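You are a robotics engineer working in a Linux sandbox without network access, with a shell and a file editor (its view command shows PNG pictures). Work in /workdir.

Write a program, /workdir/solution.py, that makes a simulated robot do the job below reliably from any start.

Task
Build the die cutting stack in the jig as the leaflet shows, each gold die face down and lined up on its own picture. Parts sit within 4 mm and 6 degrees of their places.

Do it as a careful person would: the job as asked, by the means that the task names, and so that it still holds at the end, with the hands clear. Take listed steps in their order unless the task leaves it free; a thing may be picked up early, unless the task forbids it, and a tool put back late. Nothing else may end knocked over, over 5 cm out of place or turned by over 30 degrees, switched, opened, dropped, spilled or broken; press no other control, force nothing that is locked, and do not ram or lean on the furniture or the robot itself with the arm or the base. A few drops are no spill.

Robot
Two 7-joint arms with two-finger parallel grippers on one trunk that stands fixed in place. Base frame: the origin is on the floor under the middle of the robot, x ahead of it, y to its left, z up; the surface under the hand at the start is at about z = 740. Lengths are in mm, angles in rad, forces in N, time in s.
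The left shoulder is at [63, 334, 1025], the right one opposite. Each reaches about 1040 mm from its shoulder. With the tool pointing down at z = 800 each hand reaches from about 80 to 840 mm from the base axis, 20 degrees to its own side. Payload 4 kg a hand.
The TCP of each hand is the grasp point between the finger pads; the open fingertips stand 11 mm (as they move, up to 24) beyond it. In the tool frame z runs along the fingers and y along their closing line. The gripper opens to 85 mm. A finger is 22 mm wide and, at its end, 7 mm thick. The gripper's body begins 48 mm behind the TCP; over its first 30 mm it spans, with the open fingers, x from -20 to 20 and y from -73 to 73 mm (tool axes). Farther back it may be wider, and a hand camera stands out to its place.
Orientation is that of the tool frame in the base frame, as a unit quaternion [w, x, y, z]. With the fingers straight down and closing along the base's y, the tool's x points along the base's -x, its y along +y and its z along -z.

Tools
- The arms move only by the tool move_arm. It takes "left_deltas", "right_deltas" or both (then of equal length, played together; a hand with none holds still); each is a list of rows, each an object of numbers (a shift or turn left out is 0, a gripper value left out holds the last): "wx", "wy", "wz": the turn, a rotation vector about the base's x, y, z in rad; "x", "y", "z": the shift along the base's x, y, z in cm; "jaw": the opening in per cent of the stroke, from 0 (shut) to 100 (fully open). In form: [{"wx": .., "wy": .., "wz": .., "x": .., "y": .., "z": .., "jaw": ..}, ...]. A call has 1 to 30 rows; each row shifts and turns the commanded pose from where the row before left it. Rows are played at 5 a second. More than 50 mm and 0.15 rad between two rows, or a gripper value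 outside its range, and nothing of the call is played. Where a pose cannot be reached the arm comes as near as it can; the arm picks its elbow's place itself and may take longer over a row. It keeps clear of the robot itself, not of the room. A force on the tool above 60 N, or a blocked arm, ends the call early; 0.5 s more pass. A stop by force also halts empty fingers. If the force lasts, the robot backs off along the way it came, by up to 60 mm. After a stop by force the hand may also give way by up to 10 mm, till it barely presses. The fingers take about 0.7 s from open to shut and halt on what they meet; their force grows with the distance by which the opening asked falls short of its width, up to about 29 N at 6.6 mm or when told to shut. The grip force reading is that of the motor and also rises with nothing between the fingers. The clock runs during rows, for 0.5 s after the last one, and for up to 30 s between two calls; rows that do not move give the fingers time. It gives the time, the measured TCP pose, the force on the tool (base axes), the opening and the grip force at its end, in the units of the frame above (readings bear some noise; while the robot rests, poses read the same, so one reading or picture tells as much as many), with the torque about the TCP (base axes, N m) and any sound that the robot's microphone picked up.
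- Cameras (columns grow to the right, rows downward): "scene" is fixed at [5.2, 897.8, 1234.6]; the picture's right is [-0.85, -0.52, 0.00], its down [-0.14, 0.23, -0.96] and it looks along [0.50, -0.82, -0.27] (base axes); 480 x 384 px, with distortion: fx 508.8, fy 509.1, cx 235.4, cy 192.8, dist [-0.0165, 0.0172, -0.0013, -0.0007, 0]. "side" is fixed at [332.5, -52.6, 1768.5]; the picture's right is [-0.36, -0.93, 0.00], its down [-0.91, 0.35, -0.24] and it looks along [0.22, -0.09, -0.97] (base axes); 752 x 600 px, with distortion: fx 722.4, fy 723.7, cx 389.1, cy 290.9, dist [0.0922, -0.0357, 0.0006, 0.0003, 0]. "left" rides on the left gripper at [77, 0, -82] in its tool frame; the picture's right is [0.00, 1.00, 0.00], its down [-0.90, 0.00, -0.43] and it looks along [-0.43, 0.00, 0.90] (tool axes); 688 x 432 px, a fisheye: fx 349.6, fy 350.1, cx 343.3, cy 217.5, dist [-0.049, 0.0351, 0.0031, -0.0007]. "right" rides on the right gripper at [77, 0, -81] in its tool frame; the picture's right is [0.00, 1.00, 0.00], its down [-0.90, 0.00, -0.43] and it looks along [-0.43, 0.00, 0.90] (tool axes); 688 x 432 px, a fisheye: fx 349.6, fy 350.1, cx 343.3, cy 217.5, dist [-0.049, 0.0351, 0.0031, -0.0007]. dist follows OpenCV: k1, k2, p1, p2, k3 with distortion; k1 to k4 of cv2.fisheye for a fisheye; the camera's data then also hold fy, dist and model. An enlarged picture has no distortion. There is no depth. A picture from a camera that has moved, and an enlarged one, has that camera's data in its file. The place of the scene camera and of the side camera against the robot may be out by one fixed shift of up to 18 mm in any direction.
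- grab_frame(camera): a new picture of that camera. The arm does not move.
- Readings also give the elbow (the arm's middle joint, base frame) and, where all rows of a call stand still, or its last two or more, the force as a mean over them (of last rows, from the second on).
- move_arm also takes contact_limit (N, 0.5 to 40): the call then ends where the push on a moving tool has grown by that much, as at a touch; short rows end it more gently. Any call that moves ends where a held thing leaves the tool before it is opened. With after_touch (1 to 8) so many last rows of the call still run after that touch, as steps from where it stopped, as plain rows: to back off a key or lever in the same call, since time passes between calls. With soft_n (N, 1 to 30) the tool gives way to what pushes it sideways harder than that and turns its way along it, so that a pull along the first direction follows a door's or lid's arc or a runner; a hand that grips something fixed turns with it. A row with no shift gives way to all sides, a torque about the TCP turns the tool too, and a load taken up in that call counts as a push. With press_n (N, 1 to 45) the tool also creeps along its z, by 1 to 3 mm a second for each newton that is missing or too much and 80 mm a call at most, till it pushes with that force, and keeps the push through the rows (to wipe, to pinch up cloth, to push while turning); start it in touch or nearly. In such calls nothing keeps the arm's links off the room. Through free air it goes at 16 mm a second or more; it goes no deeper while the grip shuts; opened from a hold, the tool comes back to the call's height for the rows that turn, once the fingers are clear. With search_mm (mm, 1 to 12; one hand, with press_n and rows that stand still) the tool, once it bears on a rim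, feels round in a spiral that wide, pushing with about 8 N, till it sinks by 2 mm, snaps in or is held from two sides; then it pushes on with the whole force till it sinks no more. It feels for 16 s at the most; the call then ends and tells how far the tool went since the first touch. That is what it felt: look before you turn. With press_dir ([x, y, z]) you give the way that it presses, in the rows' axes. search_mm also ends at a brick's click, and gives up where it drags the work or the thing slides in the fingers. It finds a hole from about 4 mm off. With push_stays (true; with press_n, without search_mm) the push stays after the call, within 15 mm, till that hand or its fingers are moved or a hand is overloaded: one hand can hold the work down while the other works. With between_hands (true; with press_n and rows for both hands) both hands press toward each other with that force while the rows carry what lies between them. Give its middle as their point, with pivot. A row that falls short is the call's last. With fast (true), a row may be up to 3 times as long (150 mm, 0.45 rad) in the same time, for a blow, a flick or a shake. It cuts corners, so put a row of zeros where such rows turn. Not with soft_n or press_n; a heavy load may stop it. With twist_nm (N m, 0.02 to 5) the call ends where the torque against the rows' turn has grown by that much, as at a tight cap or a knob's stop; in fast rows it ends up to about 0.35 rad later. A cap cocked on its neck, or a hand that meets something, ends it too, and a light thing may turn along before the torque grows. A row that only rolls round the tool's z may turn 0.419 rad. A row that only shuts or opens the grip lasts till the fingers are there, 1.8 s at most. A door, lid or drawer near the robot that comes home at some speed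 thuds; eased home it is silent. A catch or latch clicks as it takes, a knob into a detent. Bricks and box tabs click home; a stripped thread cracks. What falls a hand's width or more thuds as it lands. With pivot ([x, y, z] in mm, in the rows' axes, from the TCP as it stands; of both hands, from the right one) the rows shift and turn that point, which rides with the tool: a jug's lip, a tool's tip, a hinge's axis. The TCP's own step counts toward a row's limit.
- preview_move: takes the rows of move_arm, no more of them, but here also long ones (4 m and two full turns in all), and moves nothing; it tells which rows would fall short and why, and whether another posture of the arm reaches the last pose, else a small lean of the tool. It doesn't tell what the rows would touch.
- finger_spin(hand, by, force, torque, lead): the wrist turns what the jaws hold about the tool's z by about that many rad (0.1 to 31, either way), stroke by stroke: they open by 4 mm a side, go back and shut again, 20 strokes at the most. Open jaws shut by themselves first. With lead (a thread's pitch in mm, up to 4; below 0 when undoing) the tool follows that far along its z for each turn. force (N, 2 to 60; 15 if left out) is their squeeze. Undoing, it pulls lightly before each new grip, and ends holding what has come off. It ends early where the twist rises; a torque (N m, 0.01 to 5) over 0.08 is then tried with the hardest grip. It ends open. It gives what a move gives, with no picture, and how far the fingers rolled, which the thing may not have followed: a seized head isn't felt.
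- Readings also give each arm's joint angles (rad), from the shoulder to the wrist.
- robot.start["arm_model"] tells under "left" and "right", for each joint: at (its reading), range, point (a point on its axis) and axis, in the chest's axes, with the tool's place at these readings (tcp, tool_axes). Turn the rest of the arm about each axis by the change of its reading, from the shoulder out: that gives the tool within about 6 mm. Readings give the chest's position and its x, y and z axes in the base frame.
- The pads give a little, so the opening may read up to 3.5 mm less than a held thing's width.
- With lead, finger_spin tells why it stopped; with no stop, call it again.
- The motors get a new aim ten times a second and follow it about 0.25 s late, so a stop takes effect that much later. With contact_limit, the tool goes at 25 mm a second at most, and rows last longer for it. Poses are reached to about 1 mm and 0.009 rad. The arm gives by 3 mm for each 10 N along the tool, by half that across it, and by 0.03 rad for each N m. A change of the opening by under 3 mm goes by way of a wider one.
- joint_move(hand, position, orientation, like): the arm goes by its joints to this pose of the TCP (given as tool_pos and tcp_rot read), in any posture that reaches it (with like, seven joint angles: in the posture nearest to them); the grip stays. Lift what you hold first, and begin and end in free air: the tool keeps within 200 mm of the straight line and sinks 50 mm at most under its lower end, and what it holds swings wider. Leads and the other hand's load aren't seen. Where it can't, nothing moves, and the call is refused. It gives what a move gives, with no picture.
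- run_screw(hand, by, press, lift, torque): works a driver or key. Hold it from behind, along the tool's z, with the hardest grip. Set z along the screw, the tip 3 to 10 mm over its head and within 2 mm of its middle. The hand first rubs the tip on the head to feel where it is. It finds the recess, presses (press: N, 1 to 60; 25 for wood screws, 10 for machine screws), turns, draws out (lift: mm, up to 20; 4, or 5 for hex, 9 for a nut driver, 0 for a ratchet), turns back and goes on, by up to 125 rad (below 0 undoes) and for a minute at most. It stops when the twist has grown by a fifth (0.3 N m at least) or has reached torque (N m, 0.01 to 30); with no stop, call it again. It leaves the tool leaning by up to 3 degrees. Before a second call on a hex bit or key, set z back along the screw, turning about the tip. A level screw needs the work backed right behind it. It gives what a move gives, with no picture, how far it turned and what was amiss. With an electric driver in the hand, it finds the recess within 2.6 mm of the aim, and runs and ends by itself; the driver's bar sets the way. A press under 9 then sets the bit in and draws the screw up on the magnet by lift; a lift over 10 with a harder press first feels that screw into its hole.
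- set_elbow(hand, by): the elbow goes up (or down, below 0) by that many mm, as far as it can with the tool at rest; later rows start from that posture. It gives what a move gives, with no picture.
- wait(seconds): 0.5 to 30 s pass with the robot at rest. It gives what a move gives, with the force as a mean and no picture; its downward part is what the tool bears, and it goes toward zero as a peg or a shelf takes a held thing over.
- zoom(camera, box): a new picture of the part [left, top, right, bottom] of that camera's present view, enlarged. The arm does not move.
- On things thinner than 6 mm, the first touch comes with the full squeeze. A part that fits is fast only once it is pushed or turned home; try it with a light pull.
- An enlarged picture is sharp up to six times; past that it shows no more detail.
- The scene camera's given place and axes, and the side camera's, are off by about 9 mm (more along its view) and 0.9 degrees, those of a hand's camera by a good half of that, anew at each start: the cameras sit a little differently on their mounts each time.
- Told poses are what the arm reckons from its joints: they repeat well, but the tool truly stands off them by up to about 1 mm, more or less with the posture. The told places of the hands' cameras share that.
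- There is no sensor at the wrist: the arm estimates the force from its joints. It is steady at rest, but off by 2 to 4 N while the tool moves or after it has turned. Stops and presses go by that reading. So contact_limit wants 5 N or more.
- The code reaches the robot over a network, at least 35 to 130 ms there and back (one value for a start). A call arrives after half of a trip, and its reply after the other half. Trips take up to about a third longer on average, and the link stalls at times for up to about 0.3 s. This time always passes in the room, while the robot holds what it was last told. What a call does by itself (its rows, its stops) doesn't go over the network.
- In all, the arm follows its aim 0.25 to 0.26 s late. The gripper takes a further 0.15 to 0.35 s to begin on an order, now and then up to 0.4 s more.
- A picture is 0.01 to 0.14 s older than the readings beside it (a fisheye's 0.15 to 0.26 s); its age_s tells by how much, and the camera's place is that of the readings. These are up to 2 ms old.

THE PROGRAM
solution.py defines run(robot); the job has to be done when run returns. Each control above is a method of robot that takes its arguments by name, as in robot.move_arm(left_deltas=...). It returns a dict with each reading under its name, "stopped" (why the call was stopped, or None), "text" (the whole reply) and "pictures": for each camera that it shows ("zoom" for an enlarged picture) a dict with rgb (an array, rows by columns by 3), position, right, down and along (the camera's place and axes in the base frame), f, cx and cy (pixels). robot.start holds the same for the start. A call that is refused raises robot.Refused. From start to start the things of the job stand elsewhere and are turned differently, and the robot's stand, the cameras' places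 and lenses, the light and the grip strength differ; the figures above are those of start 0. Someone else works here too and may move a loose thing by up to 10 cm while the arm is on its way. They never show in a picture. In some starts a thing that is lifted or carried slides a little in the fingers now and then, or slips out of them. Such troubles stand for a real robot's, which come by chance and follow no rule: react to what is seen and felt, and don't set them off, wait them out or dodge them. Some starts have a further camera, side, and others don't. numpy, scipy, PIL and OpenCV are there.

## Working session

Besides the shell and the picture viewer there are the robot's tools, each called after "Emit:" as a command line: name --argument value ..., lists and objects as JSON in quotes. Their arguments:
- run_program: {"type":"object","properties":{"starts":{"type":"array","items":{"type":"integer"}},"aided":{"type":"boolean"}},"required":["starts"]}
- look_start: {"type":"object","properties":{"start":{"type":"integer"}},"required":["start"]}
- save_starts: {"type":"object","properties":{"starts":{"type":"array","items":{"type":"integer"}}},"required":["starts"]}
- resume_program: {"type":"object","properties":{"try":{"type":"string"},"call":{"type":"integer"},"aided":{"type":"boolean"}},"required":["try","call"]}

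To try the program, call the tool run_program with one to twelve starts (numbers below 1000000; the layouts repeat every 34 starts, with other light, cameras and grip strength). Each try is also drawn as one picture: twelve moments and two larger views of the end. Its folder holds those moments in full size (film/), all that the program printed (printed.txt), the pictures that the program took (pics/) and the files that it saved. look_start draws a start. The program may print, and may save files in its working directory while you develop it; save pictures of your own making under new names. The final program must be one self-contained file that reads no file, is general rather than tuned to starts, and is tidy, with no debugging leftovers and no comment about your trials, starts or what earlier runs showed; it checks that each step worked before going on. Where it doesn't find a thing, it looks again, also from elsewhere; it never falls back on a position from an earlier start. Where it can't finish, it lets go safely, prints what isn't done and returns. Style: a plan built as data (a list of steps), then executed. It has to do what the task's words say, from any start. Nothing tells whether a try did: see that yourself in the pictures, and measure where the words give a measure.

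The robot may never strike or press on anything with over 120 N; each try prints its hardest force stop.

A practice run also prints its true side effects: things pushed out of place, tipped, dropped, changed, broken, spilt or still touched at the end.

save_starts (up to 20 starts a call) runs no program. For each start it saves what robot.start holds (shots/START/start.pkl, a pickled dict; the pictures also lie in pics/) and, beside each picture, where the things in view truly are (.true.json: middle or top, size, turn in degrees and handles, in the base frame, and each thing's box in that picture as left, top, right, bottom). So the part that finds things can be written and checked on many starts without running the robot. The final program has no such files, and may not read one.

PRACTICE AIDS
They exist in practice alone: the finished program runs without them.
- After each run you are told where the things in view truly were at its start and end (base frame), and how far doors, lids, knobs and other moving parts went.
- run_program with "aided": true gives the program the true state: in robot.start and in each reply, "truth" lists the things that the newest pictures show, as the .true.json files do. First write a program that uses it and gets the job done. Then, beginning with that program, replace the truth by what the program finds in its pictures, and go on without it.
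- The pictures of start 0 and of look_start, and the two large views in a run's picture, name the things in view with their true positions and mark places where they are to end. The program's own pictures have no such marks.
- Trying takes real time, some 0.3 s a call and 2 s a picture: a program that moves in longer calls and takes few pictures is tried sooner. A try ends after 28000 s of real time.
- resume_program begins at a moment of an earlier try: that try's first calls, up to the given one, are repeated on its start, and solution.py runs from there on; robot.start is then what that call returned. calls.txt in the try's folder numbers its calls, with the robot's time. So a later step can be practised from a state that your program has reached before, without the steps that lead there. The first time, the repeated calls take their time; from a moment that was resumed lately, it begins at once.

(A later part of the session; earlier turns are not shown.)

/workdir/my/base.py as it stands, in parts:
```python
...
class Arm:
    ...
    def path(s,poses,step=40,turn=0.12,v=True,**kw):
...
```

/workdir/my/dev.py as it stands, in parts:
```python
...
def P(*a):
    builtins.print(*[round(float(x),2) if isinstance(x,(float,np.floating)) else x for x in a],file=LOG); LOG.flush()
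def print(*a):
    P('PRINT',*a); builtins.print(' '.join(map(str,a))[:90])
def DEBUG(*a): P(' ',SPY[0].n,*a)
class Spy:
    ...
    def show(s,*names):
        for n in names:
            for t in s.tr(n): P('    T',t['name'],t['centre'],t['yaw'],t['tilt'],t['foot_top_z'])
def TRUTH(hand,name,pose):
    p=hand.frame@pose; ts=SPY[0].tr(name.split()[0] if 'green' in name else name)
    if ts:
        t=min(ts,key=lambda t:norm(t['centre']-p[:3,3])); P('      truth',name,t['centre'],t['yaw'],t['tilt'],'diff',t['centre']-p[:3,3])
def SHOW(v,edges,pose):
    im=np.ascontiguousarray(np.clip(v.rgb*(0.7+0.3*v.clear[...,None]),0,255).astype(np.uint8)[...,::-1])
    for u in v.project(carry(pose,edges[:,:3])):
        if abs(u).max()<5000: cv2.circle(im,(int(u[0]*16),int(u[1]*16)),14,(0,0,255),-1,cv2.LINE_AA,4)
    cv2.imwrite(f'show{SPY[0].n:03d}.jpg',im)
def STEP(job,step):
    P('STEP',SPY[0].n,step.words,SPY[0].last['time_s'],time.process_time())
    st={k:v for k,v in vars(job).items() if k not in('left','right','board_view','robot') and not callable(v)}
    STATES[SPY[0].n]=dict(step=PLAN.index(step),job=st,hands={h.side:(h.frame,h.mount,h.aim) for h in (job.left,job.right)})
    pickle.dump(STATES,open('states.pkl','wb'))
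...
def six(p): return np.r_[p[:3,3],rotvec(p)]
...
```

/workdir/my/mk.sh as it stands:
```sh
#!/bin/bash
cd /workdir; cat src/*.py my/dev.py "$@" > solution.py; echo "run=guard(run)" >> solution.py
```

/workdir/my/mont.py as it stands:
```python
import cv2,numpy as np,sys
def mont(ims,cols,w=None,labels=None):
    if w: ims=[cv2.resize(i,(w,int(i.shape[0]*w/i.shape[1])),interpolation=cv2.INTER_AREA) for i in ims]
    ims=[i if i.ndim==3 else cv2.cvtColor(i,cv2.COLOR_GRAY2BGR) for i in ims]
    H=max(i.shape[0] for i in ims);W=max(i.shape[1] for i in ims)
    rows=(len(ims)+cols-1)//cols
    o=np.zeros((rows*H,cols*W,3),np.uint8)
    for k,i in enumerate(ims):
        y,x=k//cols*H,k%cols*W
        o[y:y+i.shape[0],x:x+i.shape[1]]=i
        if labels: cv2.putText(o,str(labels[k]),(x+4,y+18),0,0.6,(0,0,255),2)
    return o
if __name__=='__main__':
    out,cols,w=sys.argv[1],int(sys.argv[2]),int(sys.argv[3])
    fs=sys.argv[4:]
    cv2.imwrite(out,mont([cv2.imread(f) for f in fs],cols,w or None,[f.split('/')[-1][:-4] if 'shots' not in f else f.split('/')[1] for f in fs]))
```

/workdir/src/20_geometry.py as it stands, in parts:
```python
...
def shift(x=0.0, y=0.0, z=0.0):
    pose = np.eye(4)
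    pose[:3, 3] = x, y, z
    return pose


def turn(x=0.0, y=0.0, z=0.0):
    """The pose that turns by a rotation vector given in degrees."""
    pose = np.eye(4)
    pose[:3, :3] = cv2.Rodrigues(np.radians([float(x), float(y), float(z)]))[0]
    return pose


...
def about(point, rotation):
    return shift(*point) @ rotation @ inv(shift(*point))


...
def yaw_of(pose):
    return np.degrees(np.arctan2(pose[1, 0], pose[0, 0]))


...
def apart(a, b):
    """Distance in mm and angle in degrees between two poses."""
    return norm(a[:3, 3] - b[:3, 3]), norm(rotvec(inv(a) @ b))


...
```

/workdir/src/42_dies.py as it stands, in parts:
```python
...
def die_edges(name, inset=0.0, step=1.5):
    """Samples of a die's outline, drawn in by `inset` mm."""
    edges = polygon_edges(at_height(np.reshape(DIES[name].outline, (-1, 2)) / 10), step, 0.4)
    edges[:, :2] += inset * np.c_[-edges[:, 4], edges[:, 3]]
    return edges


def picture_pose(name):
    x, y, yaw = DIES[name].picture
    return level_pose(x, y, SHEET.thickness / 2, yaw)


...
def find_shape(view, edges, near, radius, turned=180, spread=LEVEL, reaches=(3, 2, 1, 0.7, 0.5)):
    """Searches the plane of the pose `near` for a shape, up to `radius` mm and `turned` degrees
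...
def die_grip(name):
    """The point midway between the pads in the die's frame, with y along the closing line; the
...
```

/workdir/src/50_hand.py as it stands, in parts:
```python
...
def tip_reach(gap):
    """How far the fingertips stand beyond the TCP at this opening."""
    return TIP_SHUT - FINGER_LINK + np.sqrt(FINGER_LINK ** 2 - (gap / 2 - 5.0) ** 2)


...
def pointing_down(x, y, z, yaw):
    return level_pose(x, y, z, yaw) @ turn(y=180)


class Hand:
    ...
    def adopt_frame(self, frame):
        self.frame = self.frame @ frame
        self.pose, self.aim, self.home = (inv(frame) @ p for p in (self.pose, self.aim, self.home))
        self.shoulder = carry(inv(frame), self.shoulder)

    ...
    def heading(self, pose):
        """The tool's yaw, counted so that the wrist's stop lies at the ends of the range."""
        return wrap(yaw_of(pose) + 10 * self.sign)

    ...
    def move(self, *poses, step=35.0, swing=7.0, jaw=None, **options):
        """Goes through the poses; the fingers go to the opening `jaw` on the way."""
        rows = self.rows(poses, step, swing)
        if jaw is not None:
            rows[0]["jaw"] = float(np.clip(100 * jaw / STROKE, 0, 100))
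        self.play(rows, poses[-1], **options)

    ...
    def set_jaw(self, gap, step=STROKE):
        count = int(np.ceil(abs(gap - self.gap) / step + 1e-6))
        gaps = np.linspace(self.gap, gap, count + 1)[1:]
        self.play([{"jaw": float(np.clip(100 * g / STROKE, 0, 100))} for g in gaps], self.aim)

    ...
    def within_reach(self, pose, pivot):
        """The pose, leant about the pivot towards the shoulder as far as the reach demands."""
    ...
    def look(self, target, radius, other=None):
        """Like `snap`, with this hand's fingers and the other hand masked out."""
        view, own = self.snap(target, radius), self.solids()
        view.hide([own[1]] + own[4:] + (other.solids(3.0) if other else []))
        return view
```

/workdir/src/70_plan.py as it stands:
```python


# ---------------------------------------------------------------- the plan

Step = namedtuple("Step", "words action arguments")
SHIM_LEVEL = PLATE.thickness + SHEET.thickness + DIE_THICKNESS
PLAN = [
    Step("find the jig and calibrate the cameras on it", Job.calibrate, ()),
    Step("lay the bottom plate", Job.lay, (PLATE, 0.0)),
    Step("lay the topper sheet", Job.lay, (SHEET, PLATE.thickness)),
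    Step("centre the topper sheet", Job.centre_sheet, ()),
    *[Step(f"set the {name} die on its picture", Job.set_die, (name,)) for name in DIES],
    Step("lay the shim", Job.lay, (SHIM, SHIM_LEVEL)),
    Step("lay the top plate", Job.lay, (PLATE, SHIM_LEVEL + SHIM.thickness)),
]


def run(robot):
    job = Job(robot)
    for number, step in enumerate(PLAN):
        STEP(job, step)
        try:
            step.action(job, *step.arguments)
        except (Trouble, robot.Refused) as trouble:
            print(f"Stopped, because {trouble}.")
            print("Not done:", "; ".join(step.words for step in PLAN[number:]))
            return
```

```bash
cd /workdir; for d in runs/021*; do echo == $d; grep -v "standing.*False" $d/log.txt | cut -c1-220 | head -60; done
```

```text
== runs/021_start33
STEP 0 find the jig and calibrate the cameras on it 0.0 0.45
  18 cal right [682.54 -10.4  790.45   0.     0.    -0.12] [-1.24 -4.55  0.78  0.01  0.27 -0.58] [0.84 0.92 0.9  0.97 0.9  1.  ]
  31 cal left [683.38  -8.25 790.     0.     0.    -0.07] [ 0.7  -1.36 -3.06 -0.03 -0.01  0.75] [0.89 0.91 0.92 0.96 0.86 0.89]
STEP 32 lay the bottom plate 66.8 3.14
  36 standing green plate [-26.78 199.27  37.2 ] [0.99 1.   1.   1.   1.   1.  ] True
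  36 standing green plate [-23.33 299.35  37.23] [1.   1.   1.   0.93 1.   0.83] True
  39 standing green plate [-28.56 199.54  36.93] [1. 1. 1. 1. 1. 1.] True
  42 standing green plate [-28.26 199.76  36.71] [1. 1. 1. 1. 1. 1.] True
  43 gripped 3.2 [ 0.6 -0.4  0.3] [ 1.37 -0.99  0.2   0.31  0.32 -0.  ]
  47 held left [-1.7   2.39 -0.14  0.67 -0.17 -0.16] 1.0 3.2
  50 handover 3.2 [-3.2 -2.2 -1.8] [-2.5 -1.6  5.3] [-0.65  1.01 -0.68  1.86 -1.26  1.1   1.08] [-0.33  0.88 -0.39  2.03 -1.7   1.24  1.35]
  54 held right [ 2.65 -0.64  0.81 -0.4  -0.08  0.04] 1.0 3.2
      truth green plate [685.0, 4.0, 866.0] -90.0 41 diff [-0.3  -2.23 -0.48]
  57 down [-4.  -2.5  4.6]
  60 off [-3.6 -2.1  4.3] 25.54 [-13.25 -61.89   9.21] [-0.12  0.98 -0.17  1.54 -1.25  0.75  0.92]
  64 laid green plate [-0.91 -0.02  1.79  0.05  0.21  0.04] 1.0
      truth green plate [683.0, -10.0, 792.0] -90.0 0 diff [ 1.37  0.41 -0.25]
STEP 65 lay the topper sheet 133.9 7.24
  69 standing topper sheet [-30.37 150.3   36.06] [1. 1. 1. 1. 1. 1.] True
  72 standing topper sheet [-30.28 149.97  36.06] [1. 1. 1. 1. 1. 1.] True
  75 standing topper sheet [-30.46 149.77  36.11] [1. 1. 1. 1. 1. 1.] True
  76 gripped 0.4 [-1.2 -0.3 -1.2] [ 1.53  0.1  -0.46  0.43  0.28  0.6 ]
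  80 held left [ 0.36 -0.83  1.22 -0.3   0.47 -0.43] 0.96 0.4
  83 handover 0.4 [-4.3 -3.2 -1.8] [-3.  -1.6  4. ] [-0.79  1.16 -0.95  1.87 -1.08  0.85  0.97] [-0.11  0.81 -0.07  2.04 -1.75  1.46  1.28]
  87 held right [-0.42  1.81  2.16  0.03 -0.05  0.05] 0.99 0.4
      truth topper sheet [683.0, -2.0, 867.0] -90.0 40 diff [ 0.58 -2.23 -0.66]
  90 down [-4.5 -2.4  4.6]
  93 off [-4.4 -1.4  3.4] 19.45 [-10.96 -64.79  11.12] [ 0.06  0.96  0.13  1.54 -1.41  0.95  0.96]
  97 laid topper sheet [-1.28  0.95  3.35  0.   -0.   -0.45] 0.95
      truth topper sheet [683.0, -8.0, 793.0] -90.0 0 diff [ 1.73  1.45 -0.81]
STEP 98 centre the topper sheet 198.7 12.45
  100 sheet [-1.22  1.05 -0.43] 0.93
  106 press 4.0 4.1 0.45
  110 sheet [-0.27  0.43 -0.39] 0.99
STEP 110 set the tulip die on its picture 213.4 14.8
  112 find tulip [ -83.36 -278.87  -62.92] 0.97
  118 die grip 29.55 29.6 13.5 24.09 0.86
  STOP 120 move_arm stopped in row 11 (right hand): the held thing left the tool; the commanded pose is now the measured one
PRINT Stopped, because stopped in row 11 (right hand): the held thing left the tool; the commanded pose is now the measured one.
PRINT Not done: set the tulip die on its picture; set the butterfly die on its picture; set the wild rose die on its picture; set the bow die on its picture; set the teacup die on its picture; set the heart die on its pi
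END 120
== runs/021_start6
STEP 0 find the jig and calibrate the cameras on it 0.0 0.43
  18 cal right [631.14 -60.61 788.42  -0.     0.     0.11] [ 5.21 -0.84 -3.09 -0.28 -0.09  0.19] [0.83 0.8  0.81 0.95 0.81 1.  ]
  31 cal left [632.99 -59.37 789.64  -0.     0.    -0.12] [-3.78  1.2  -1.01 -0.07 -0.1   0.2 ] [0.87 0.81 0.86 0.92 0.9  0.99]
STEP 32 lay the bottom plate 56.5 3.07
  36 standing green plate [ 17.89 295.44  37.19] [1.   1.   1.   0.9  1.   0.97] True
  36 standing green plate [-27.81 384.68  37.25] [1.   1.   0.93 0.97 1.   1.  ] True
  39 standing green plate [ 17.18 295.92  36.93] [1.   1.   1.   0.87 1.   1.  ] True
  42 standing green plate [ 16.77 294.84  36.83] [1.   1.   1.   0.87 1.   1.  ] True
  43 gripped 3.3 [ 0.   0.2 -0.4] [-1.97 -0.01  0.9   0.34 -0.16 -0.55]
  47 held left [-1.37 -0.16  0.06 -0.14 -0.23 -0.14] 0.98 3.3
  50 handover 3.3 [ 0.3  1.4 -2.8] [ 0.5  0.  -4.3] [-0.63  1.09 -0.85  1.89 -1.31  0.89  1.15] [-0.29  0.85 -0.14  2.   -1.61  1.46  1.28]
  54 held right [-0.62  2.25 -0.56 -0.16 -0.04 -0.07] 1.0 3.3
      truth green plate [633.0, -45.0, 860.0] -90.0 40 diff [ 0.05 -2.23 -0.5 ]
  57 down [ 0.5  0.9 -2.3]
  60 off [ 1.1 -0.4 -2. ] 24.17 [ -8.59 -63.99  10.26] [-0.1   0.92  0.04  1.71 -1.41  0.93  1.15]
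  64 laid green plate [-0.73 -0.1   1.97 -0.02  0.13 -0.03] 0.99
      truth green plate [633.0, -59.0, 792.0] -90.0 0 diff [2.59 1.71 1.62]
STEP 65 lay the topper sheet 122.1 6.78
  69 standing topper sheet [ 38.81 250.08  35.89] [1.   1.   1.   1.   1.   0.97] True
  72 standing topper sheet [ 39.21 250.88  35.75] [1. 1. 1. 1. 1. 1.] True
  75 standing topper sheet [ 39.18 250.7   35.69] [1.   0.85 1.   1.   0.96 1.  ] True
  76 gripped 0.4 [-1.3 -0.1  1.7] [-1.89 -1.6  -0.01  0.12 -0.24  0.33]
  80 held left [-1.46  0.14  1.53 -0.11  0.38 -0.49] 0.98 0.4
  83 handover 0.4 [-2.4  0.2 -1.4] [ 1.2 -0.5 -3.9] [-0.74  1.27 -1.12  1.87 -1.08  0.62  0.99] [-0.06  0.83  0.17  2.01 -1.7   1.66  1.25]
  87 held right [-0.24  1.97 -0.04  0.25 -0.02  0.  ] 1.0 0.4
      truth topper sheet [635.0, -52.0, 862.0] -90.0 40 diff [ 0.54 -1.79 -1.3 ]
  90 down [ 1.3  1.3 -1.5]
  93 off [ 1.5  0.7 -1.3] 21.27 [ -9.53 -62.92  12.36] [ 0.11  0.93  0.36  1.73 -1.54  1.13  1.16]
  97 laid topper sheet [ 0.53  1.34  3.35  0.   -0.   -0.33] 0.96
      truth topper sheet [634.0, -58.0, 793.0] -90.0 0 diff [2.34 1.27 1.23]
STEP 98 centre the topper sheet 187.6 12.03
  100 sheet [ 0.91  1.43 -0.34] 0.9
  102 press 0.0 4.1 0.89
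  106 sheet [-0.13 -0.14 -0.28] 0.95
STEP 106 set the tulip die on its picture 197.2 14.35
  108 find tulip [ -81.58 -299.52  -73.97] 0.98
  114 die grip 29.55 29.6 16.6 13.07 0.98
  117 die held [ 0.35  0.63  0.56 -1.27 -0.29  0.59] 0.99 29.6 0.32
  123 die set tulip [ 0.34  0.02 -0.5 ] 0.93
STEP 123 set the butterfly die on its picture 222.7 15.73
  123 find butterfly [  84.   -250.71 -148.94] 1.0
  129 die grip 32.99 32.6 17.7 21.11 0.81
  132 die held [-1.48 -0.65  0.45 -0.44 -0.97 -1.28] 0.99 32.6 0.99
  138 die set butterfly [0.62 0.14 0.09] 0.98
STEP 138 set the wild rose die on its picture 244.9 17.09
  138 find wild rose [ -92.55 -370.84  -74.05] 1.0
  144 die grip 32.01 31.8 15.8 30.75 1.42
  147 die held [ 0.93  0.77  0.52 -0.78 -0.25  0.3 ] 1.0 31.8 0.15
  153 die set wild rose [-0.77 -1.15 -3.37] 0.99
STEP 153 set the bow die on its picture 269.2 18.53
  153 find bow [  -4.92 -310.24 -113.99] 0.97
  159 die grip 34.26 34.4 20.8 55.65 1.6
  162 die held [-1.48 -0.04  0.91 -0.88 -1.05 -0.74] 0.99 34.4 1.6
  168 die set bow [ 0.59 -0.71 -0.53] 1.0
STEP 168 set the teacup die on its picture 293.2 20.33
  168 find teacup [ -70.23 -228.12  -63.97] 1.0
  174 die grip 28.99 28.9 16.7 -74.02 -0.45
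  177 die held [ 0.57 -1.9  -0.22 -0.17  1.56 -1.08] 0.97 28.9 -1.52
  183 die set teacup [-0.56 -0.11 -0.28] 0.98
STEP 183 set the heart die on its picture 318.6 21.68
```

```bash
cd /workdir
grep -v "standing.*False" runs/021_start6/log.txt | cut -c1-200 | tail -n +61 | grep -v -e find -e "STEP.*die"; python3 my/mont.py my/a.png 4 380 runs/021_start6/show*.jpg
```

```text
  189 die grip 35.97 35.9 17.5 -2.08 0.85
  192 die held [-0.18  0.5   0.5   0.06 -1.61 -1.43] 1.0 35.9 0.35
  198 die set heart [-0.59  0.12 -0.37] 0.94
  204 die grip 26.02 25.5 19.1 -28.75 0.15
  207 die held [-1.04  0.18  0.17 -1.93 -0.1  -0.36] 0.98 25.5 0.47
  213 die set gift tag [ 0.09 -0.35  1.31] 0.69
  219 die grip 28.73 28.5 15.0 1.14 0.62
  222 die held [ 0.01  0.41  0.59 -0.92 -0.24 -0.32] 1.0 28.5 -0.33
  228 die set oak leaf [-0.29 -0.48 -1.73] 0.91
  235 die grip 27.18 23.3 15.8 -81.88 -0.6
  238 die held [ 2.28  1.63  0.64 -0.1   2.1  13.9 ] 0.96 23.3 -1.48
  244 die set bluebird [ 1.68 -0.68 -0.14] 0.83
STEP 244 lay the shim 414.5 26.39
  256 standing milky shim [ -5.24 340.31  37.12] [1.  1.  0.8 0.7 0.6 1. ] True
  259 standing milky shim [ -5.65 340.53  36.76] [1.   1.   1.   0.87 1.   1.  ] True
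  262 standing milky shim [ -5.52 340.24  36.64] [1.  1.  1.  0.8 1.  1. ] True
  263 gripped 0.7 [0.  1.  1.4] [-3.36 -2.14 -0.85  0.13 -0.32 -0.35]
  267 held left [-1.67  2.91  1.58 -0.09  0.04  0.14] 1.0 0.7
  270 handover 0.7 [0.1 0.6 0.8] [-4.1 -3.2 -3.1] [-0.76  1.32 -1.19  1.87 -0.98  0.56  0.93] [ 0.    0.85  0.25  1.98 -1.71  1.73  1.24]
  274 held right [-0.55 -0.98 -0.87  0.14 -0.03 -0.37] 0.99 0.7
      truth milky shim [633.0, -47.0, 864.0] -91.0 40 diff [ 0.06 -2.04 -0.55]
  277 down [-1.3 -0.8 -3.4]
  280 off [-0.6 -1.9 -2.6] 25.13 [ -9.88 -59.96  14.3 ] [ 0.17  0.95  0.45  1.71 -1.56  1.21  1.13]
  284 laid milky shim [ 0.52 -1.61  2.61 -0.73  0.17 -0.11] 1.0
      truth milky shim [632.0, -61.0, 795.0] -90.0 0 diff [0.34 1.21 3.98]
PRINT Stopped, because the left hand fell short by 5 mm, 1 deg.
PRINT Not done: lay the shim; lay the top plate
END 285
```

View /workdir/my/a.png

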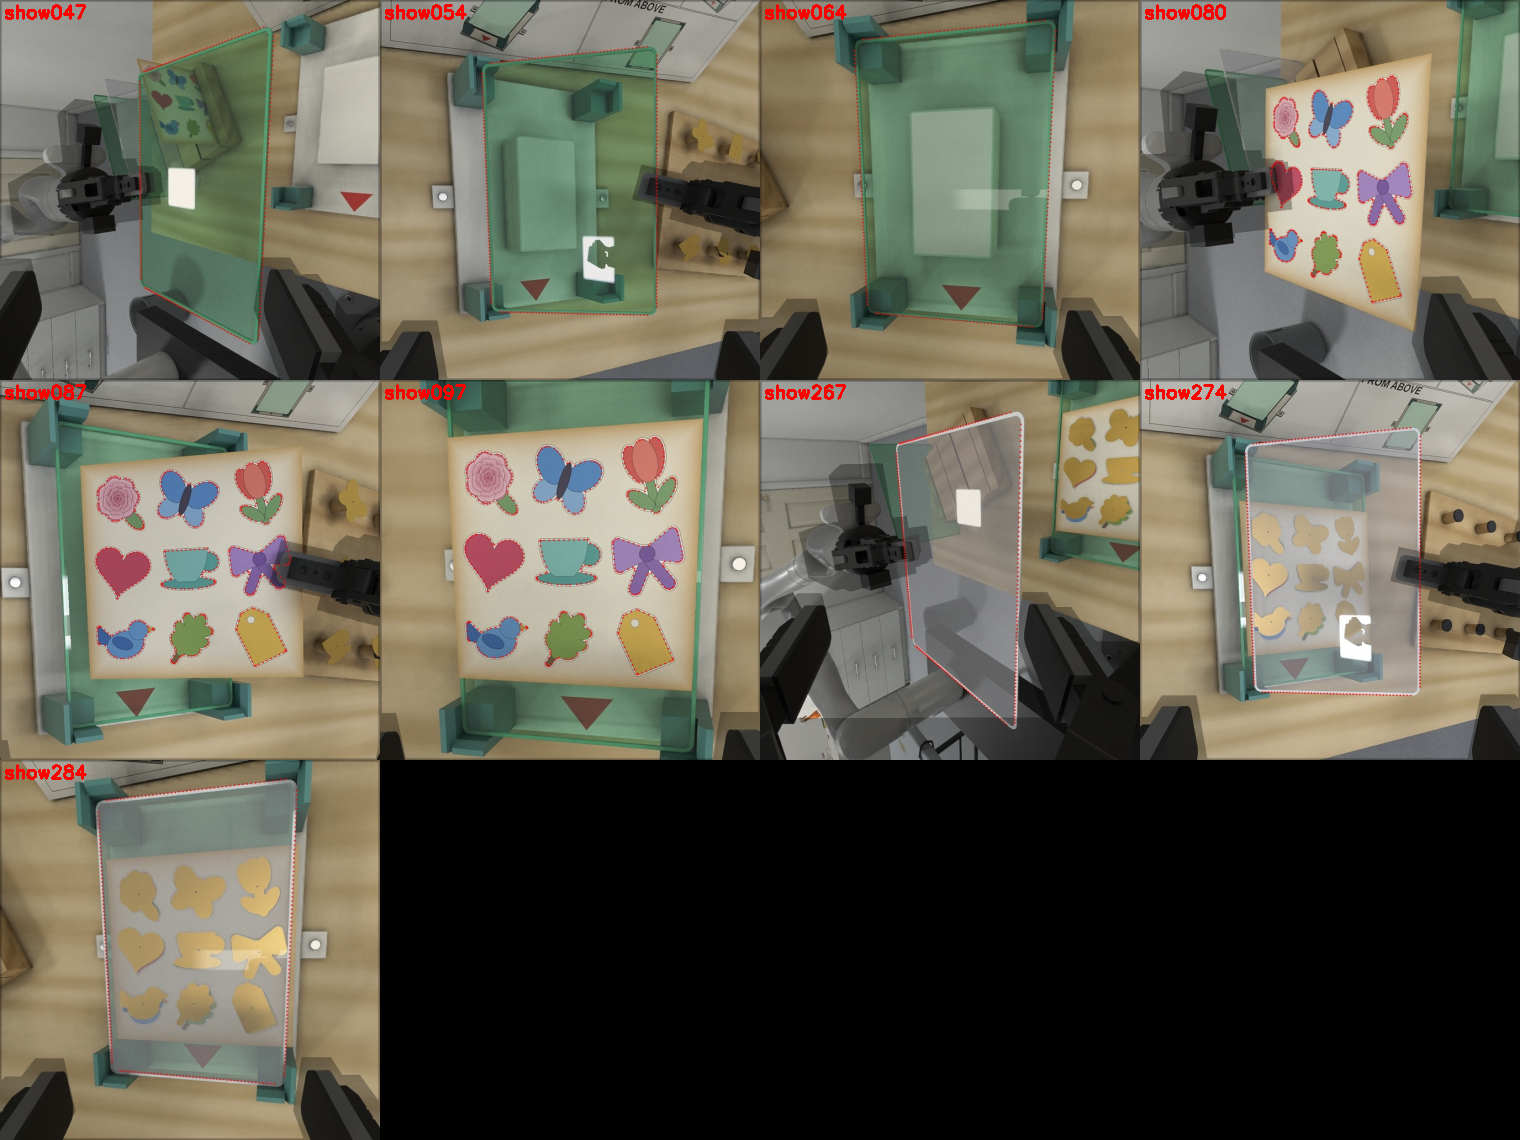

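```bash
cd /workdir && cat > my/track.py <<'E'
import pickle,sys,numpy as np
rec=pickle.load(open(f'/workdir/runs/{sys.argv[1]}/rec.pkl','rb')); last={}
for i,(k,kw,r) in enumerate(rec,1):
    for t in r.get('truth') or []:
        if any(n in t['name'] for n in sys.argv[2:]):
            key=t['name']+(str(t['tilt']>80) if 'green' in t['name'] else ''); v=(t['centre'],t['yaw'],t['tilt'])
            if last.get(key)!=v: print(i,k,t['name'][:9],*v)
            last[key]=v
E
python3 my/track.py 021_start6 sheet | tail -n +4; python3 - <<'E'
import pickle
rec=pickle.load(open('/workdir/runs/021_start6/rec.pkl','rb'))
for i in list(range(100,106))+list(range(116,123))+list(range(206,213)):
    k,kw,r=rec[i-1]
    if k=='move_arm': print(i,len(kw['right_deltas']),round(sum(x.get('z',0) for x in kw['right_deltas'])*10,2),r['right_tool_pos'],r['right_contact_force'],r['right_finger_gap'],r['time_s'])
rec=pickle.load(open('/workdir/runs/021_start33/rec.pkl','rb'))
for i in list(range(101,109))+[118,119,120]:
    k,kw,r=rec[i-1]
    if k=='move_arm': print(i,len(kw['right_deltas']),round(sum(x.get('z',0) for x in kw['right_deltas'])*10,2),r['right_tool_pos'],r['right_contact_force'],r['right_finger_gap'],r['right_gripper_force'],r['time_s'])
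print(rec[119][2]['text'][:300])
E
```

```text
78 move_arm garden to [670.0, 190.0, 1001.0] -63.0 89
79 move_arm garden to [550.0, -19.0, 1011.0] -90.0 0
83 move_arm garden to [550.0, -19.0, 1010.0] -90.0 0
84 move_arm garden to [550.0, -19.0, 1008.0] -90.0 0
86 move_arm garden to [635.0, -52.0, 862.0] -90.0 40
88 move_arm garden to [635.0, -50.0, 841.0] -90.0 39
89 move_arm garden to [634.0, -51.0, 842.0] -90.0 40
90 move_arm garden to [633.0, -51.0, 842.0] -90.0 40
91 move_arm garden to [633.0, -55.0, 838.0] -90.0 36
92 move_arm garden to [634.0, -58.0, 801.0] -90.0 6
93 move_arm garden to [634.0, -58.0, 793.0] -90.0 0
104 move_arm garden to [633.0, -59.0, 793.0] -90.0 0
163 move_arm garden to [633.0, -60.0, 793.0] -90.0 0
165 move_arm garden to [632.0, -60.0, 793.0] -90.0 0
194 move_arm garden to [631.0, -61.0, 793.0] -90.0 0
195 move_arm garden to [630.0, -60.0, 793.0] -90.0 0
196 move_arm garden to [631.0, -60.0, 793.0] -90.0 0
209 move_arm garden to [630.0, -61.0, 793.0] -90.0 0
224 move_arm garden to [629.0, -62.0, 793.0] -90.0 0
240 move_arm garden to [629.0, -63.0, 793.0] -90.0 0
241 move_arm garden to [628.0, -64.0, 793.0] -90.0 0
280 move_arm garden to [627.0, -66.0, 793.0] -89.0 0
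101 5 -90.78 [602.6, -58.0, 810.0] [2.1, 2.5, 2.4] 70.3 191.9
102 3 -4.0 [602.8, -58.0, 808.8] [0.8, 1.9, 6.5] 70.3 193.1
103 4 0.0 [602.4, -58.7, 808.8] [2.1, 2.4, 6.2] 70.3 194.4
104 4 30.0 [602.0, -59.9, 836.3] [2.7, 1.4, 2.3] 70.3 195.8
105 4 64.78 [583.5, -59.7, 901.5] [2.2, 1.9, 0.9] 70.3 197.2
116 12 -23.61 [682.1, -105.6, 833.6] [0.2, -2.2, 0.0] 29.6 214.9
118 6 -18.0 [681.1, -105.3, 816.5] [0.0, 0.1, 1.2] 29.6 216.8
119 3 0.77 [679.5, -106.0, 816.3] [-1.8, 0.1, -0.5] 29.6 218.0
120 3 0.93 [680.8, -106.2, 817.8] [-0.2, -1.2, -0.5] 29.6 219.2
121 5 0 [680.8, -106.2, 817.8] [-0.3, -1.4, -0.6] 35.5 220.9
122 6 55.0 [680.3, -106.2, 873.1] [-0.5, -0.5, 0.3] 35.5 222.7
206 12 -23.45 [585.6, -104.6, 833.4] [0.8, 0.8, 0.1] 25.5 357.6
208 6 -18.0 [586.3, -105.3, 816.7] [-0.3, 1.2, 4.2] 25.5 359.5
209 3 0.96 [585.2, -106.9, 816.8] [0.7, 0.0, 1.3] 25.5 360.7
210 3 0.88 [584.6, -106.3, 818.1] [-0.2, 0.2, 0.7] 25.5 361.8
211 5 0 [584.6, -106.3, 818.0] [-0.2, 0.7, 0.6] 31.4 364.1
212 6 55.0 [584.7, -106.2, 872.6] [0.2, -0.4, -0.8] 31.4 365.8
101 5 -90.57 [651.4, -10.3, 816.3] [-3.9, -3.7, 3.4] 70.0 0.0 203.0
102 3 -4.0 [650.5, -10.3, 812.7] [-3.9, -3.4, 4.2] 70.0 0.1 204.2
103 3 -1.0 [650.6, -10.6, 811.4] [-4.0, -3.0, 4.2] 70.0 0.0 205.4
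104 3 -1.0 [650.7, -10.7, 810.7] [-3.6, -2.8, 4.3] 70.0 0.2 206.6
105 3 -1.0 [650.9, -10.6, 810.5] [-3.5, -3.1, 5.8] 70.0 0.4 207.9
106 3 -1.0 [650.9, -10.6, 810.4] [-4.2, -3.4, 7.5] 70.0 0.8 209.0
107 4 -0.0 [651.7, -10.6, 810.1] [-4.7, -2.2, 7.8] 70.4 1.0 210.4
108 4 30.0 [652.0, -11.8, 839.0] [-3.6, -2.1, 4.1] 70.0 0.0 211.8
118 6 0 [598.9, -290.4, 798.6] [-0.1, 1.2, 1.3] 29.6 13.5 226.4
119 7 65.0 [599.1, -290.4, 863.8] [0.8, 0.1, 1.1] 29.6 13.5 228.3
120 11 -22.87 [725.9, -59.5, 839.3] [1.1, 0.5, 2.5] 25.2 0.1 231.1
time_s: 231.1
left_tool_pos: [417.2, 380.6, 1099.5]
left_tcp_rot: [-0.002, 0.707, -0.707, -0.002]
left_contact_force: [-0.3, 0.2, 0.0]
left_mean force: [-0.35, 0.13, -0.08]
left_ft_torque: [0.0, -0.22, -0.3]
left_finger_gap: 85.2
left_gripper_force: 0.0
left_joint angles: [-0.674, 0.157, -0.632, 1.5
```

```bash
cd /workdir && cat > my/state.py <<'E'
# usage: state.py RUN CALL [go] -> my/st.py defining restore(robot) (and run, if go)
import pickle,sys,numpy as np,base64
S=pickle.load(open(f'/workdir/runs/{sys.argv[1]}/states.pkl','rb')); n=int(sys.argv[2]); k=max(c for c in S if c<=n)
out=f'''
import base64
ST=pickle.loads(base64.b64decode({base64.b64encode(pickle.dumps(S[k]))!r}))
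_Job=Job
def restore(robot):
    job=_Job(robot); vars(job).update(ST['job'])
    for h in (job.left,job.right):
        f,m,a=ST['hands'][h.side]; h.adopt_frame(f); h.mount=m
        if apart(a,h.pose)[0]<4: h.aim=a
    return job
'''
if len(sys.argv)>3: out+=f"Job=restore; PLAN[:]=PLAN[ST['step']:][:{sys.argv[3]}]\n"
open('/workdir/my/st.py','w').write(out); print(k,{c:S[c]['step'] for c in S})
E
python3 my/state.py 021_start33 120; cat > my/e7.py <<'E'
def run(robot):
    job=restore(robot); R=job.right; n='tulip'; e=die_edges(n); F,w,op=die_grip(n)
    goal=job.sheet@picture_pose(n)@shift(z=1)
    def see():
        v=R.look(goal[:3,3],60); s=find_shape(v,e,goal,25,40); P('see',six(inv(goal)@s.pose),s.share); robot.show('tulip','sheet'); return s.pose
    def touch(g,f=3):
        R.move(shift(z=20)@g,shift(z=5)@g,step=10); f0=R.force[2]
        for d in np.arange(3,-6,-1):
            R.move(shift(z=d)@g)
            if R.force[2]-f0>f: break
        P('touch',d,R.pose[2,3]-g[2,3],R.force[2]-f0)
    R.move(shift(z=25)@R.aim,jaw=op); d=see()
    G=F@pointing_down(0,0,tip_reach(w)-1,0); G=min((G,G@turn(z=180)),key=lambda g:abs(R.heading(d@g)))
    R.set_jaw(w+5); touch(d@G)
    for g in (w-1,w-4):
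        R.set_jaw(g); P(g,R.gap,R.squeeze,R.force,R.pose[2,3]); R.look(d[:3,3],35); robot.show('tulip','sheet')
    try: R.move(shift(z=10)@R.aim,step=3)
    except Stopped: pass
    P(R.gap,R.squeeze); robot.show('tulip','sheet'); R.set_jaw(op); R.move(shift(z=40)@R.aim); d=see()
    R.set_jaw(0.5); g=pointing_down(*d[:2,3],d[2,3]+24.4,yaw_of(R.pose)); touch(g,2)
    R.move(shift(0,-8)@R.aim,step=2); robot.show('tulip','sheet')
    R.move(R.aim@turn(z=10),swing=2); robot.show('tulip','sheet')
    R.move(shift(z=40)@R.aim); R.set_jaw(60); see()
E
my/mk.sh my/st.py my/e7.py
```

```text
110 {0: 0, 32: 1, 65: 2, 98: 3, 110: 4}
```

Emit:
resume_program --try "021_start33" --call 120 --aided true

```text
start 33: the program ran to its end; ended at 251 s after 19 calls; force stops 0; side effects: none; picture: runs/022_start33/film.png
truly, at the start (base frame, mm): green cutting plate middle [656.0, 189.0, 827.0], turned -93.0 degrees; garden topper sheet middle [653.0, 139.0, 826.0], turned -93.0 degrees; wild rose die middle [602.0, -361.0, 776.0], turned -63.0 degrees; butterfly die middle [753.0, -210.0, 776.0], turned -138.0 degrees; tulip die middle [599.0, -289.0, 776.0], turned -63.0 degrees; heart die middle [677.0, -356.0, 776.0], turned -115.0 degrees; teacup die middle [597.0, -217.0, 776.0], turned -53.0 degrees; bow die middle [677.0, -285.0, 776.0], turned -103.0 degrees; bluebird die middle [760.0, -355.0, 776.0], turned -68.0 degrees; oak leaf die middle [673.0, -214.0, 776.0], turned -83.0 degrees; gift tag die middle [758.0, -283.0, 776.0], turned -98.0 degrees; milky shim middle [659.0, 239.0, 827.0], turned -93.0 degrees; green cutting plate middle [661.0, 289.0, 827.0], turned -93.0 degrees; die board middle [678.0, -286.0, 758.0], turned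 -88.0 degrees
truly, at the end (base frame, mm): green cutting plate middle [683.0, -10.0, 792.0], turned -90.0 degrees; garden topper sheet middle [684.0, -9.0, 793.0], turned -90.0 degrees; wild rose die middle [602.0, -361.0, 776.0], turned -63.0 degrees; butterfly die middle [753.0, -210.0, 776.0], turned -138.0 degrees; tulip die middle [729.0, -48.0, 794.0], turned -79.0 degrees; heart die middle [677.0, -356.0, 776.0], turned -115.0 degrees; teacup die middle [597.0, -217.0, 776.0], turned -53.0 degrees; bow die middle [677.0, -285.0, 776.0], turned -103.0 degrees; bluebird die middle [760.0, -355.0, 776.0], turned -68.0 degrees; oak leaf die middle [673.0, -214.0, 776.0], turned -83.0 degrees; gift tag die middle [758.0, -283.0, 776.0], turned -98.0 degrees; milky shim middle [658.0, 236.0, 827.0], turned 87.0 degrees; green cutting plate middle [661.0, 290.0, 827.0], turned -93.0 degrees; die stack leaflet middle [937.0, -38.0, 873.0], turned -92.0 degrees; die board middle [678.0, -286.0, 758.0], turned -88.0 degrees; plate rack middle [657.0, 212.0, 759.0], turned -93.0 degrees
EXC
```

```bash
cd /workdir; cat runs/022*/log.txt
```

```text
see [-7.76  2.05  0.   -0.   -0.   -4.8 ] 0.99
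    T tulip die [730.0, -49.0, 794.0] -79.0 0 [794.0, 794.0]
    T garden topper sheet [683.0, -9.0, 793.0] -90.0 0 [793.0, 794.0]
touch -2 -0.31 4.0
28.55 28.4 0.7 [-0.3 -0.8  9.2] 28.05
    T tulip die [730.0, -46.0, 794.0] -79.0 1 [793.0, 795.0]
    T garden topper sheet [684.0, -9.0, 793.0] -90.0 0 [793.0, 794.0]
25.55 25.2 0.6 [-0.8 -1.   9.9] 28.15
    T tulip die [730.0, -47.0, 794.0] -79.0 1 [793.0, 795.0]
    T garden topper sheet [684.0, -9.0, 793.0] -90.0 0 [793.0, 794.0]
25.2 0.2
    T tulip die [730.0, -47.0, 794.0] -79.0 1 [793.0, 795.0]
    T garden topper sheet [684.0, -9.0, 793.0] -90.0 0 [793.0, 794.0]
  NOTE 19 right hand out of reach, approached as far as the arm can :: row 2 (row 2: joint 4 at its end (1 is at the shoulder); short by 11.0 mm and 0.0 rad)
Traceback (most recent call last):
  File "solution.py", line 1178, in g
    try: f(robot)
         ~^^^^^^^
  File "solution.py", line 1211, in run
    P(R.gap,R.squeeze); robot.show('tulip','sheet'); R.set_jaw(op); R.move(shift(z=40)@R.aim); d=see()
                                                                    ~~~~~~^^^^^^^^^^^^^^^^^^^
  File "solution.py", line 719, in move
    self.play(rows, poses[-1], **options)
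    ~~~~~~~~~^^^^^^^^^^^^^^^^^^^^^^^^^^^^
  File "solution.py", line 712, in play
    raise Trouble(f"the {self.side} hand fell short by {distance:.0f} mm, {angle:.0f} deg")
<run_path>.Trouble: the right hand fell short by 12 mm, 0 deg

END 19
```

```bash
cd /workdir && python3 - <<'E'
s=open('my/e7.py').read()
i=s.index('    G=F@pointing_down')
s=s[:i]+'''    R.set_jaw(0.5); g=R.within_reach(pointing_down(*d[:2,3],d[2,3]+24.4,yaw_of(R.pose)),d[:3,3]); touch(g,2)
    R.move(shift(0,-8)@R.aim,step=2); robot.show('tulip','sheet'); P(R.force)
    R.move(about(d[:3,3],turn(z=10))@R.aim,swing=2); robot.show('tulip','sheet')
    R.move(shift(z=-4)@R.aim); P(R.force)
    R.move(shift(-8,0)@R.aim,step=2); robot.show('tulip','sheet'); P(R.force)
    R.move(shift(z=25)@R.aim); R.set_jaw(60); see()
'''
open('my/e7.py','w').write(s)
E
my/mk.sh my/st.py my/e7.py
```

```text
(no output)
```

Emit:
resume_program --try "021_start33" --call 120 --aided true

```text
start 33: the program ran to its end; ended at 255 s after 16 calls; force stops 0; side effects: none; picture: runs/023_start33/film.png
truly, at the start (base frame, mm): green cutting plate middle [656.0, 189.0, 827.0], turned -93.0 degrees; garden topper sheet middle [653.0, 139.0, 826.0], turned -93.0 degrees; wild rose die middle [602.0, -361.0, 776.0], turned -63.0 degrees; butterfly die middle [753.0, -210.0, 776.0], turned -138.0 degrees; tulip die middle [599.0, -289.0, 776.0], turned -63.0 degrees; heart die middle [677.0, -356.0, 776.0], turned -115.0 degrees; teacup die middle [597.0, -217.0, 776.0], turned -53.0 degrees; bow die middle [677.0, -285.0, 776.0], turned -103.0 degrees; bluebird die middle [760.0, -355.0, 776.0], turned -68.0 degrees; oak leaf die middle [673.0, -214.0, 776.0], turned -83.0 degrees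; gift tag die middle [758.0, -283.0, 776.0], turned -98.0 degrees; milky shim middle [659.0, 239.0, 827.0], turned -93.0 degrees; green cutting plate middle [661.0, 289.0, 827.0], turned -93.0 degrees; die board middle [678.0, -286.0, 758.0], turned -88.0 degrees
truly, at the end (base frame, mm): green cutting plate middle [683.0, -10.0, 792.0], turned -90.0 degrees; garden topper sheet middle [683.0, -9.0, 793.0], turned -90.0 degrees; wild rose die middle [602.0, -361.0, 776.0], turned -63.0 degrees; butterfly die middle [753.0, -210.0, 776.0], turned -138.0 degrees; tulip die middle [725.0, -58.0, 794.0], turned -76.0 degrees; heart die middle [677.0, -356.0, 776.0], turned -115.0 degrees; teacup die middle [597.0, -217.0, 776.0], turned -53.0 degrees; bow die middle [677.0, -285.0, 776.0], turned -103.0 degrees; bluebird die middle [760.0, -355.0, 776.0], turned -68.0 degrees; oak leaf die middle [673.0, -214.0, 776.0], turned -83.0 degrees; gift tag die middle [758.0, -283.0, 776.0], turned -98.0 degrees; milky shim middle [658.0, 236.0, 827.0], turned 87.0 degrees; green cutting plate middle [661.0, 290.0, 827.0], turned -93.0 degrees; die stack leaflet middle [937.0, -38.0, 873.0], turned -92.0 degrees; die board middle [678.0, -286.0, 758.0], turned -88.0 degrees; plate rack middle [657.0, 212.0, 759.0], turned -93.0 degrees
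```

```bash
cd /workdir; cat runs/023*/log.txt
```

```text
see [-7.57  2.14  0.   -0.   -0.   -4.62] 0.99
    T tulip die [730.0, -49.0, 794.0] -79.0 0 [794.0, 794.0]
    T garden topper sheet [683.0, -9.0, 793.0] -90.0 0 [793.0, 794.0]
touch 1 0.2 2.1
    T tulip die [730.0, -49.0, 794.0] -79.0 0 [794.0, 794.0]
    T garden topper sheet [683.0, -9.0, 793.0] -90.0 0 [793.0, 794.0]
[2.9 2.9 1.9]
    T tulip die [730.0, -49.0, 794.0] -79.0 0 [794.0, 794.0]
    T garden topper sheet [683.0, -9.0, 793.0] -90.0 0 [793.0, 794.0]
[1.5 1.  5.5]
    T tulip die [730.0, -49.0, 794.0] -79.0 0 [794.0, 794.0]
    T garden topper sheet [683.0, -9.0, 793.0] -90.0 0 [793.0, 794.0]
[4.9 1.2 5.2]
see [-2.22 -5.51  0.    0.    0.   -0.52] 0.87
    T tulip die [725.0, -58.0, 794.0] -76.0 0 [794.0, 794.0]
    T garden topper sheet [683.0, -9.0, 793.0] -90.0 0 [793.0, 794.0]
END 16
```

```bash
cd /workdir
grep "standing.*shim" runs/021_start6/log.txt | head -12 | cut -c1-150; python3 - <<'E'
import sys; sys.path.insert(0,'/workdir/my')
from lib import *
rec=pickle.load(open('/workdir/runs/021_start6/rec.pkl','rb'))
for i in (65,98,285):
    k,kw,r=rec[i-1]; print(len(kw['left_deltas']),r['left_tool_pos'],r['left_joint angles'],r['left_elbow'],r['time_s']-rec[i-2][2]['time_s'],[x for x in r if 'joints' in x])
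print([ (i+1,r['left_elbow']) for i,(k,kw,r) in enumerate(rec) if 'left_deltas' in kw and r['left_elbow'][2]<1150])
P=die_edges('bluebird',step=.2)[:,:2]
for th in range(104,124,2):
  for s in (-8,-7,-6,-5,-4):
    w=np.array([np.cos(np.radians(th)),np.sin(np.radians(th))]); u=np.array([-w[1],w[0]]); U=P@u-s; W=P@w; k=abs(U)<=11
    a=U[k][W[k]>W[k].max()-.35]; b=U[k][W[k]<W[k].min()+.35]
    print(th,s,np.array([a.min(),a.max(),b.mean(),np.ptp(W[k]),U[W>W[k].max()+.1].min()])) if np.ptp(a)>9 else 0
E
```

```text
  248 standing milky shim [-27.56 385.07  37.35] [0.96 0.9  0.37 1.   1.   1.  ] False
  248 standing milky shim [ -5.59 340.    37.22] [1.   1.   0.67 0.37 1.   1.  ] False
  248 standing milky shim [-68.35 364.4   37.41] [0.79 0.78 0.03 0.   0.   0.  ] False
  248 standing milky shim [  8.46 402.85  37.41] [0.78 0.79 0.23 0.43 0.57 0.  ] False
  248 standing milky shim [-41.95 321.83  37.3 ] [0.85 0.83 0.37 1.   0.   0.  ] False
  248 standing milky shim [ 41.81 363.71  37.21] [0.78 0.78 0.   0.   0.07 0.  ] False
  248 standing milky shim [-101.88  347.53   37.44] [0.62 0.62 0.   0.   0.33 0.1 ] False
  248 standing milky shim [ 33.87 414.16  37.45] [0.38 0.68 0.   0.   0.   0.  ] False
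  252 standing milky shim [-27.96 383.5   37.39] [0.54 1.   1.   1.   1.   1.  ] False
  252 standing milky shim [ -6.29 339.39  37.28] [1.   1.   0.47 0.33 1.   1.  ] False
  252 standing milky shim [ 24.54 355.28  37.28] [0.86 0.86 0.   0.   0.1  0.  ] False
  252 standing milky shim [  0.19 394.03  37.59] [0.1  0.86 0.   0.03 0.53 0.6 ] FalseTraceback (most recent call last):
  File "<stdin>", line 5, in <module>
KeyError: 'time_s'
```

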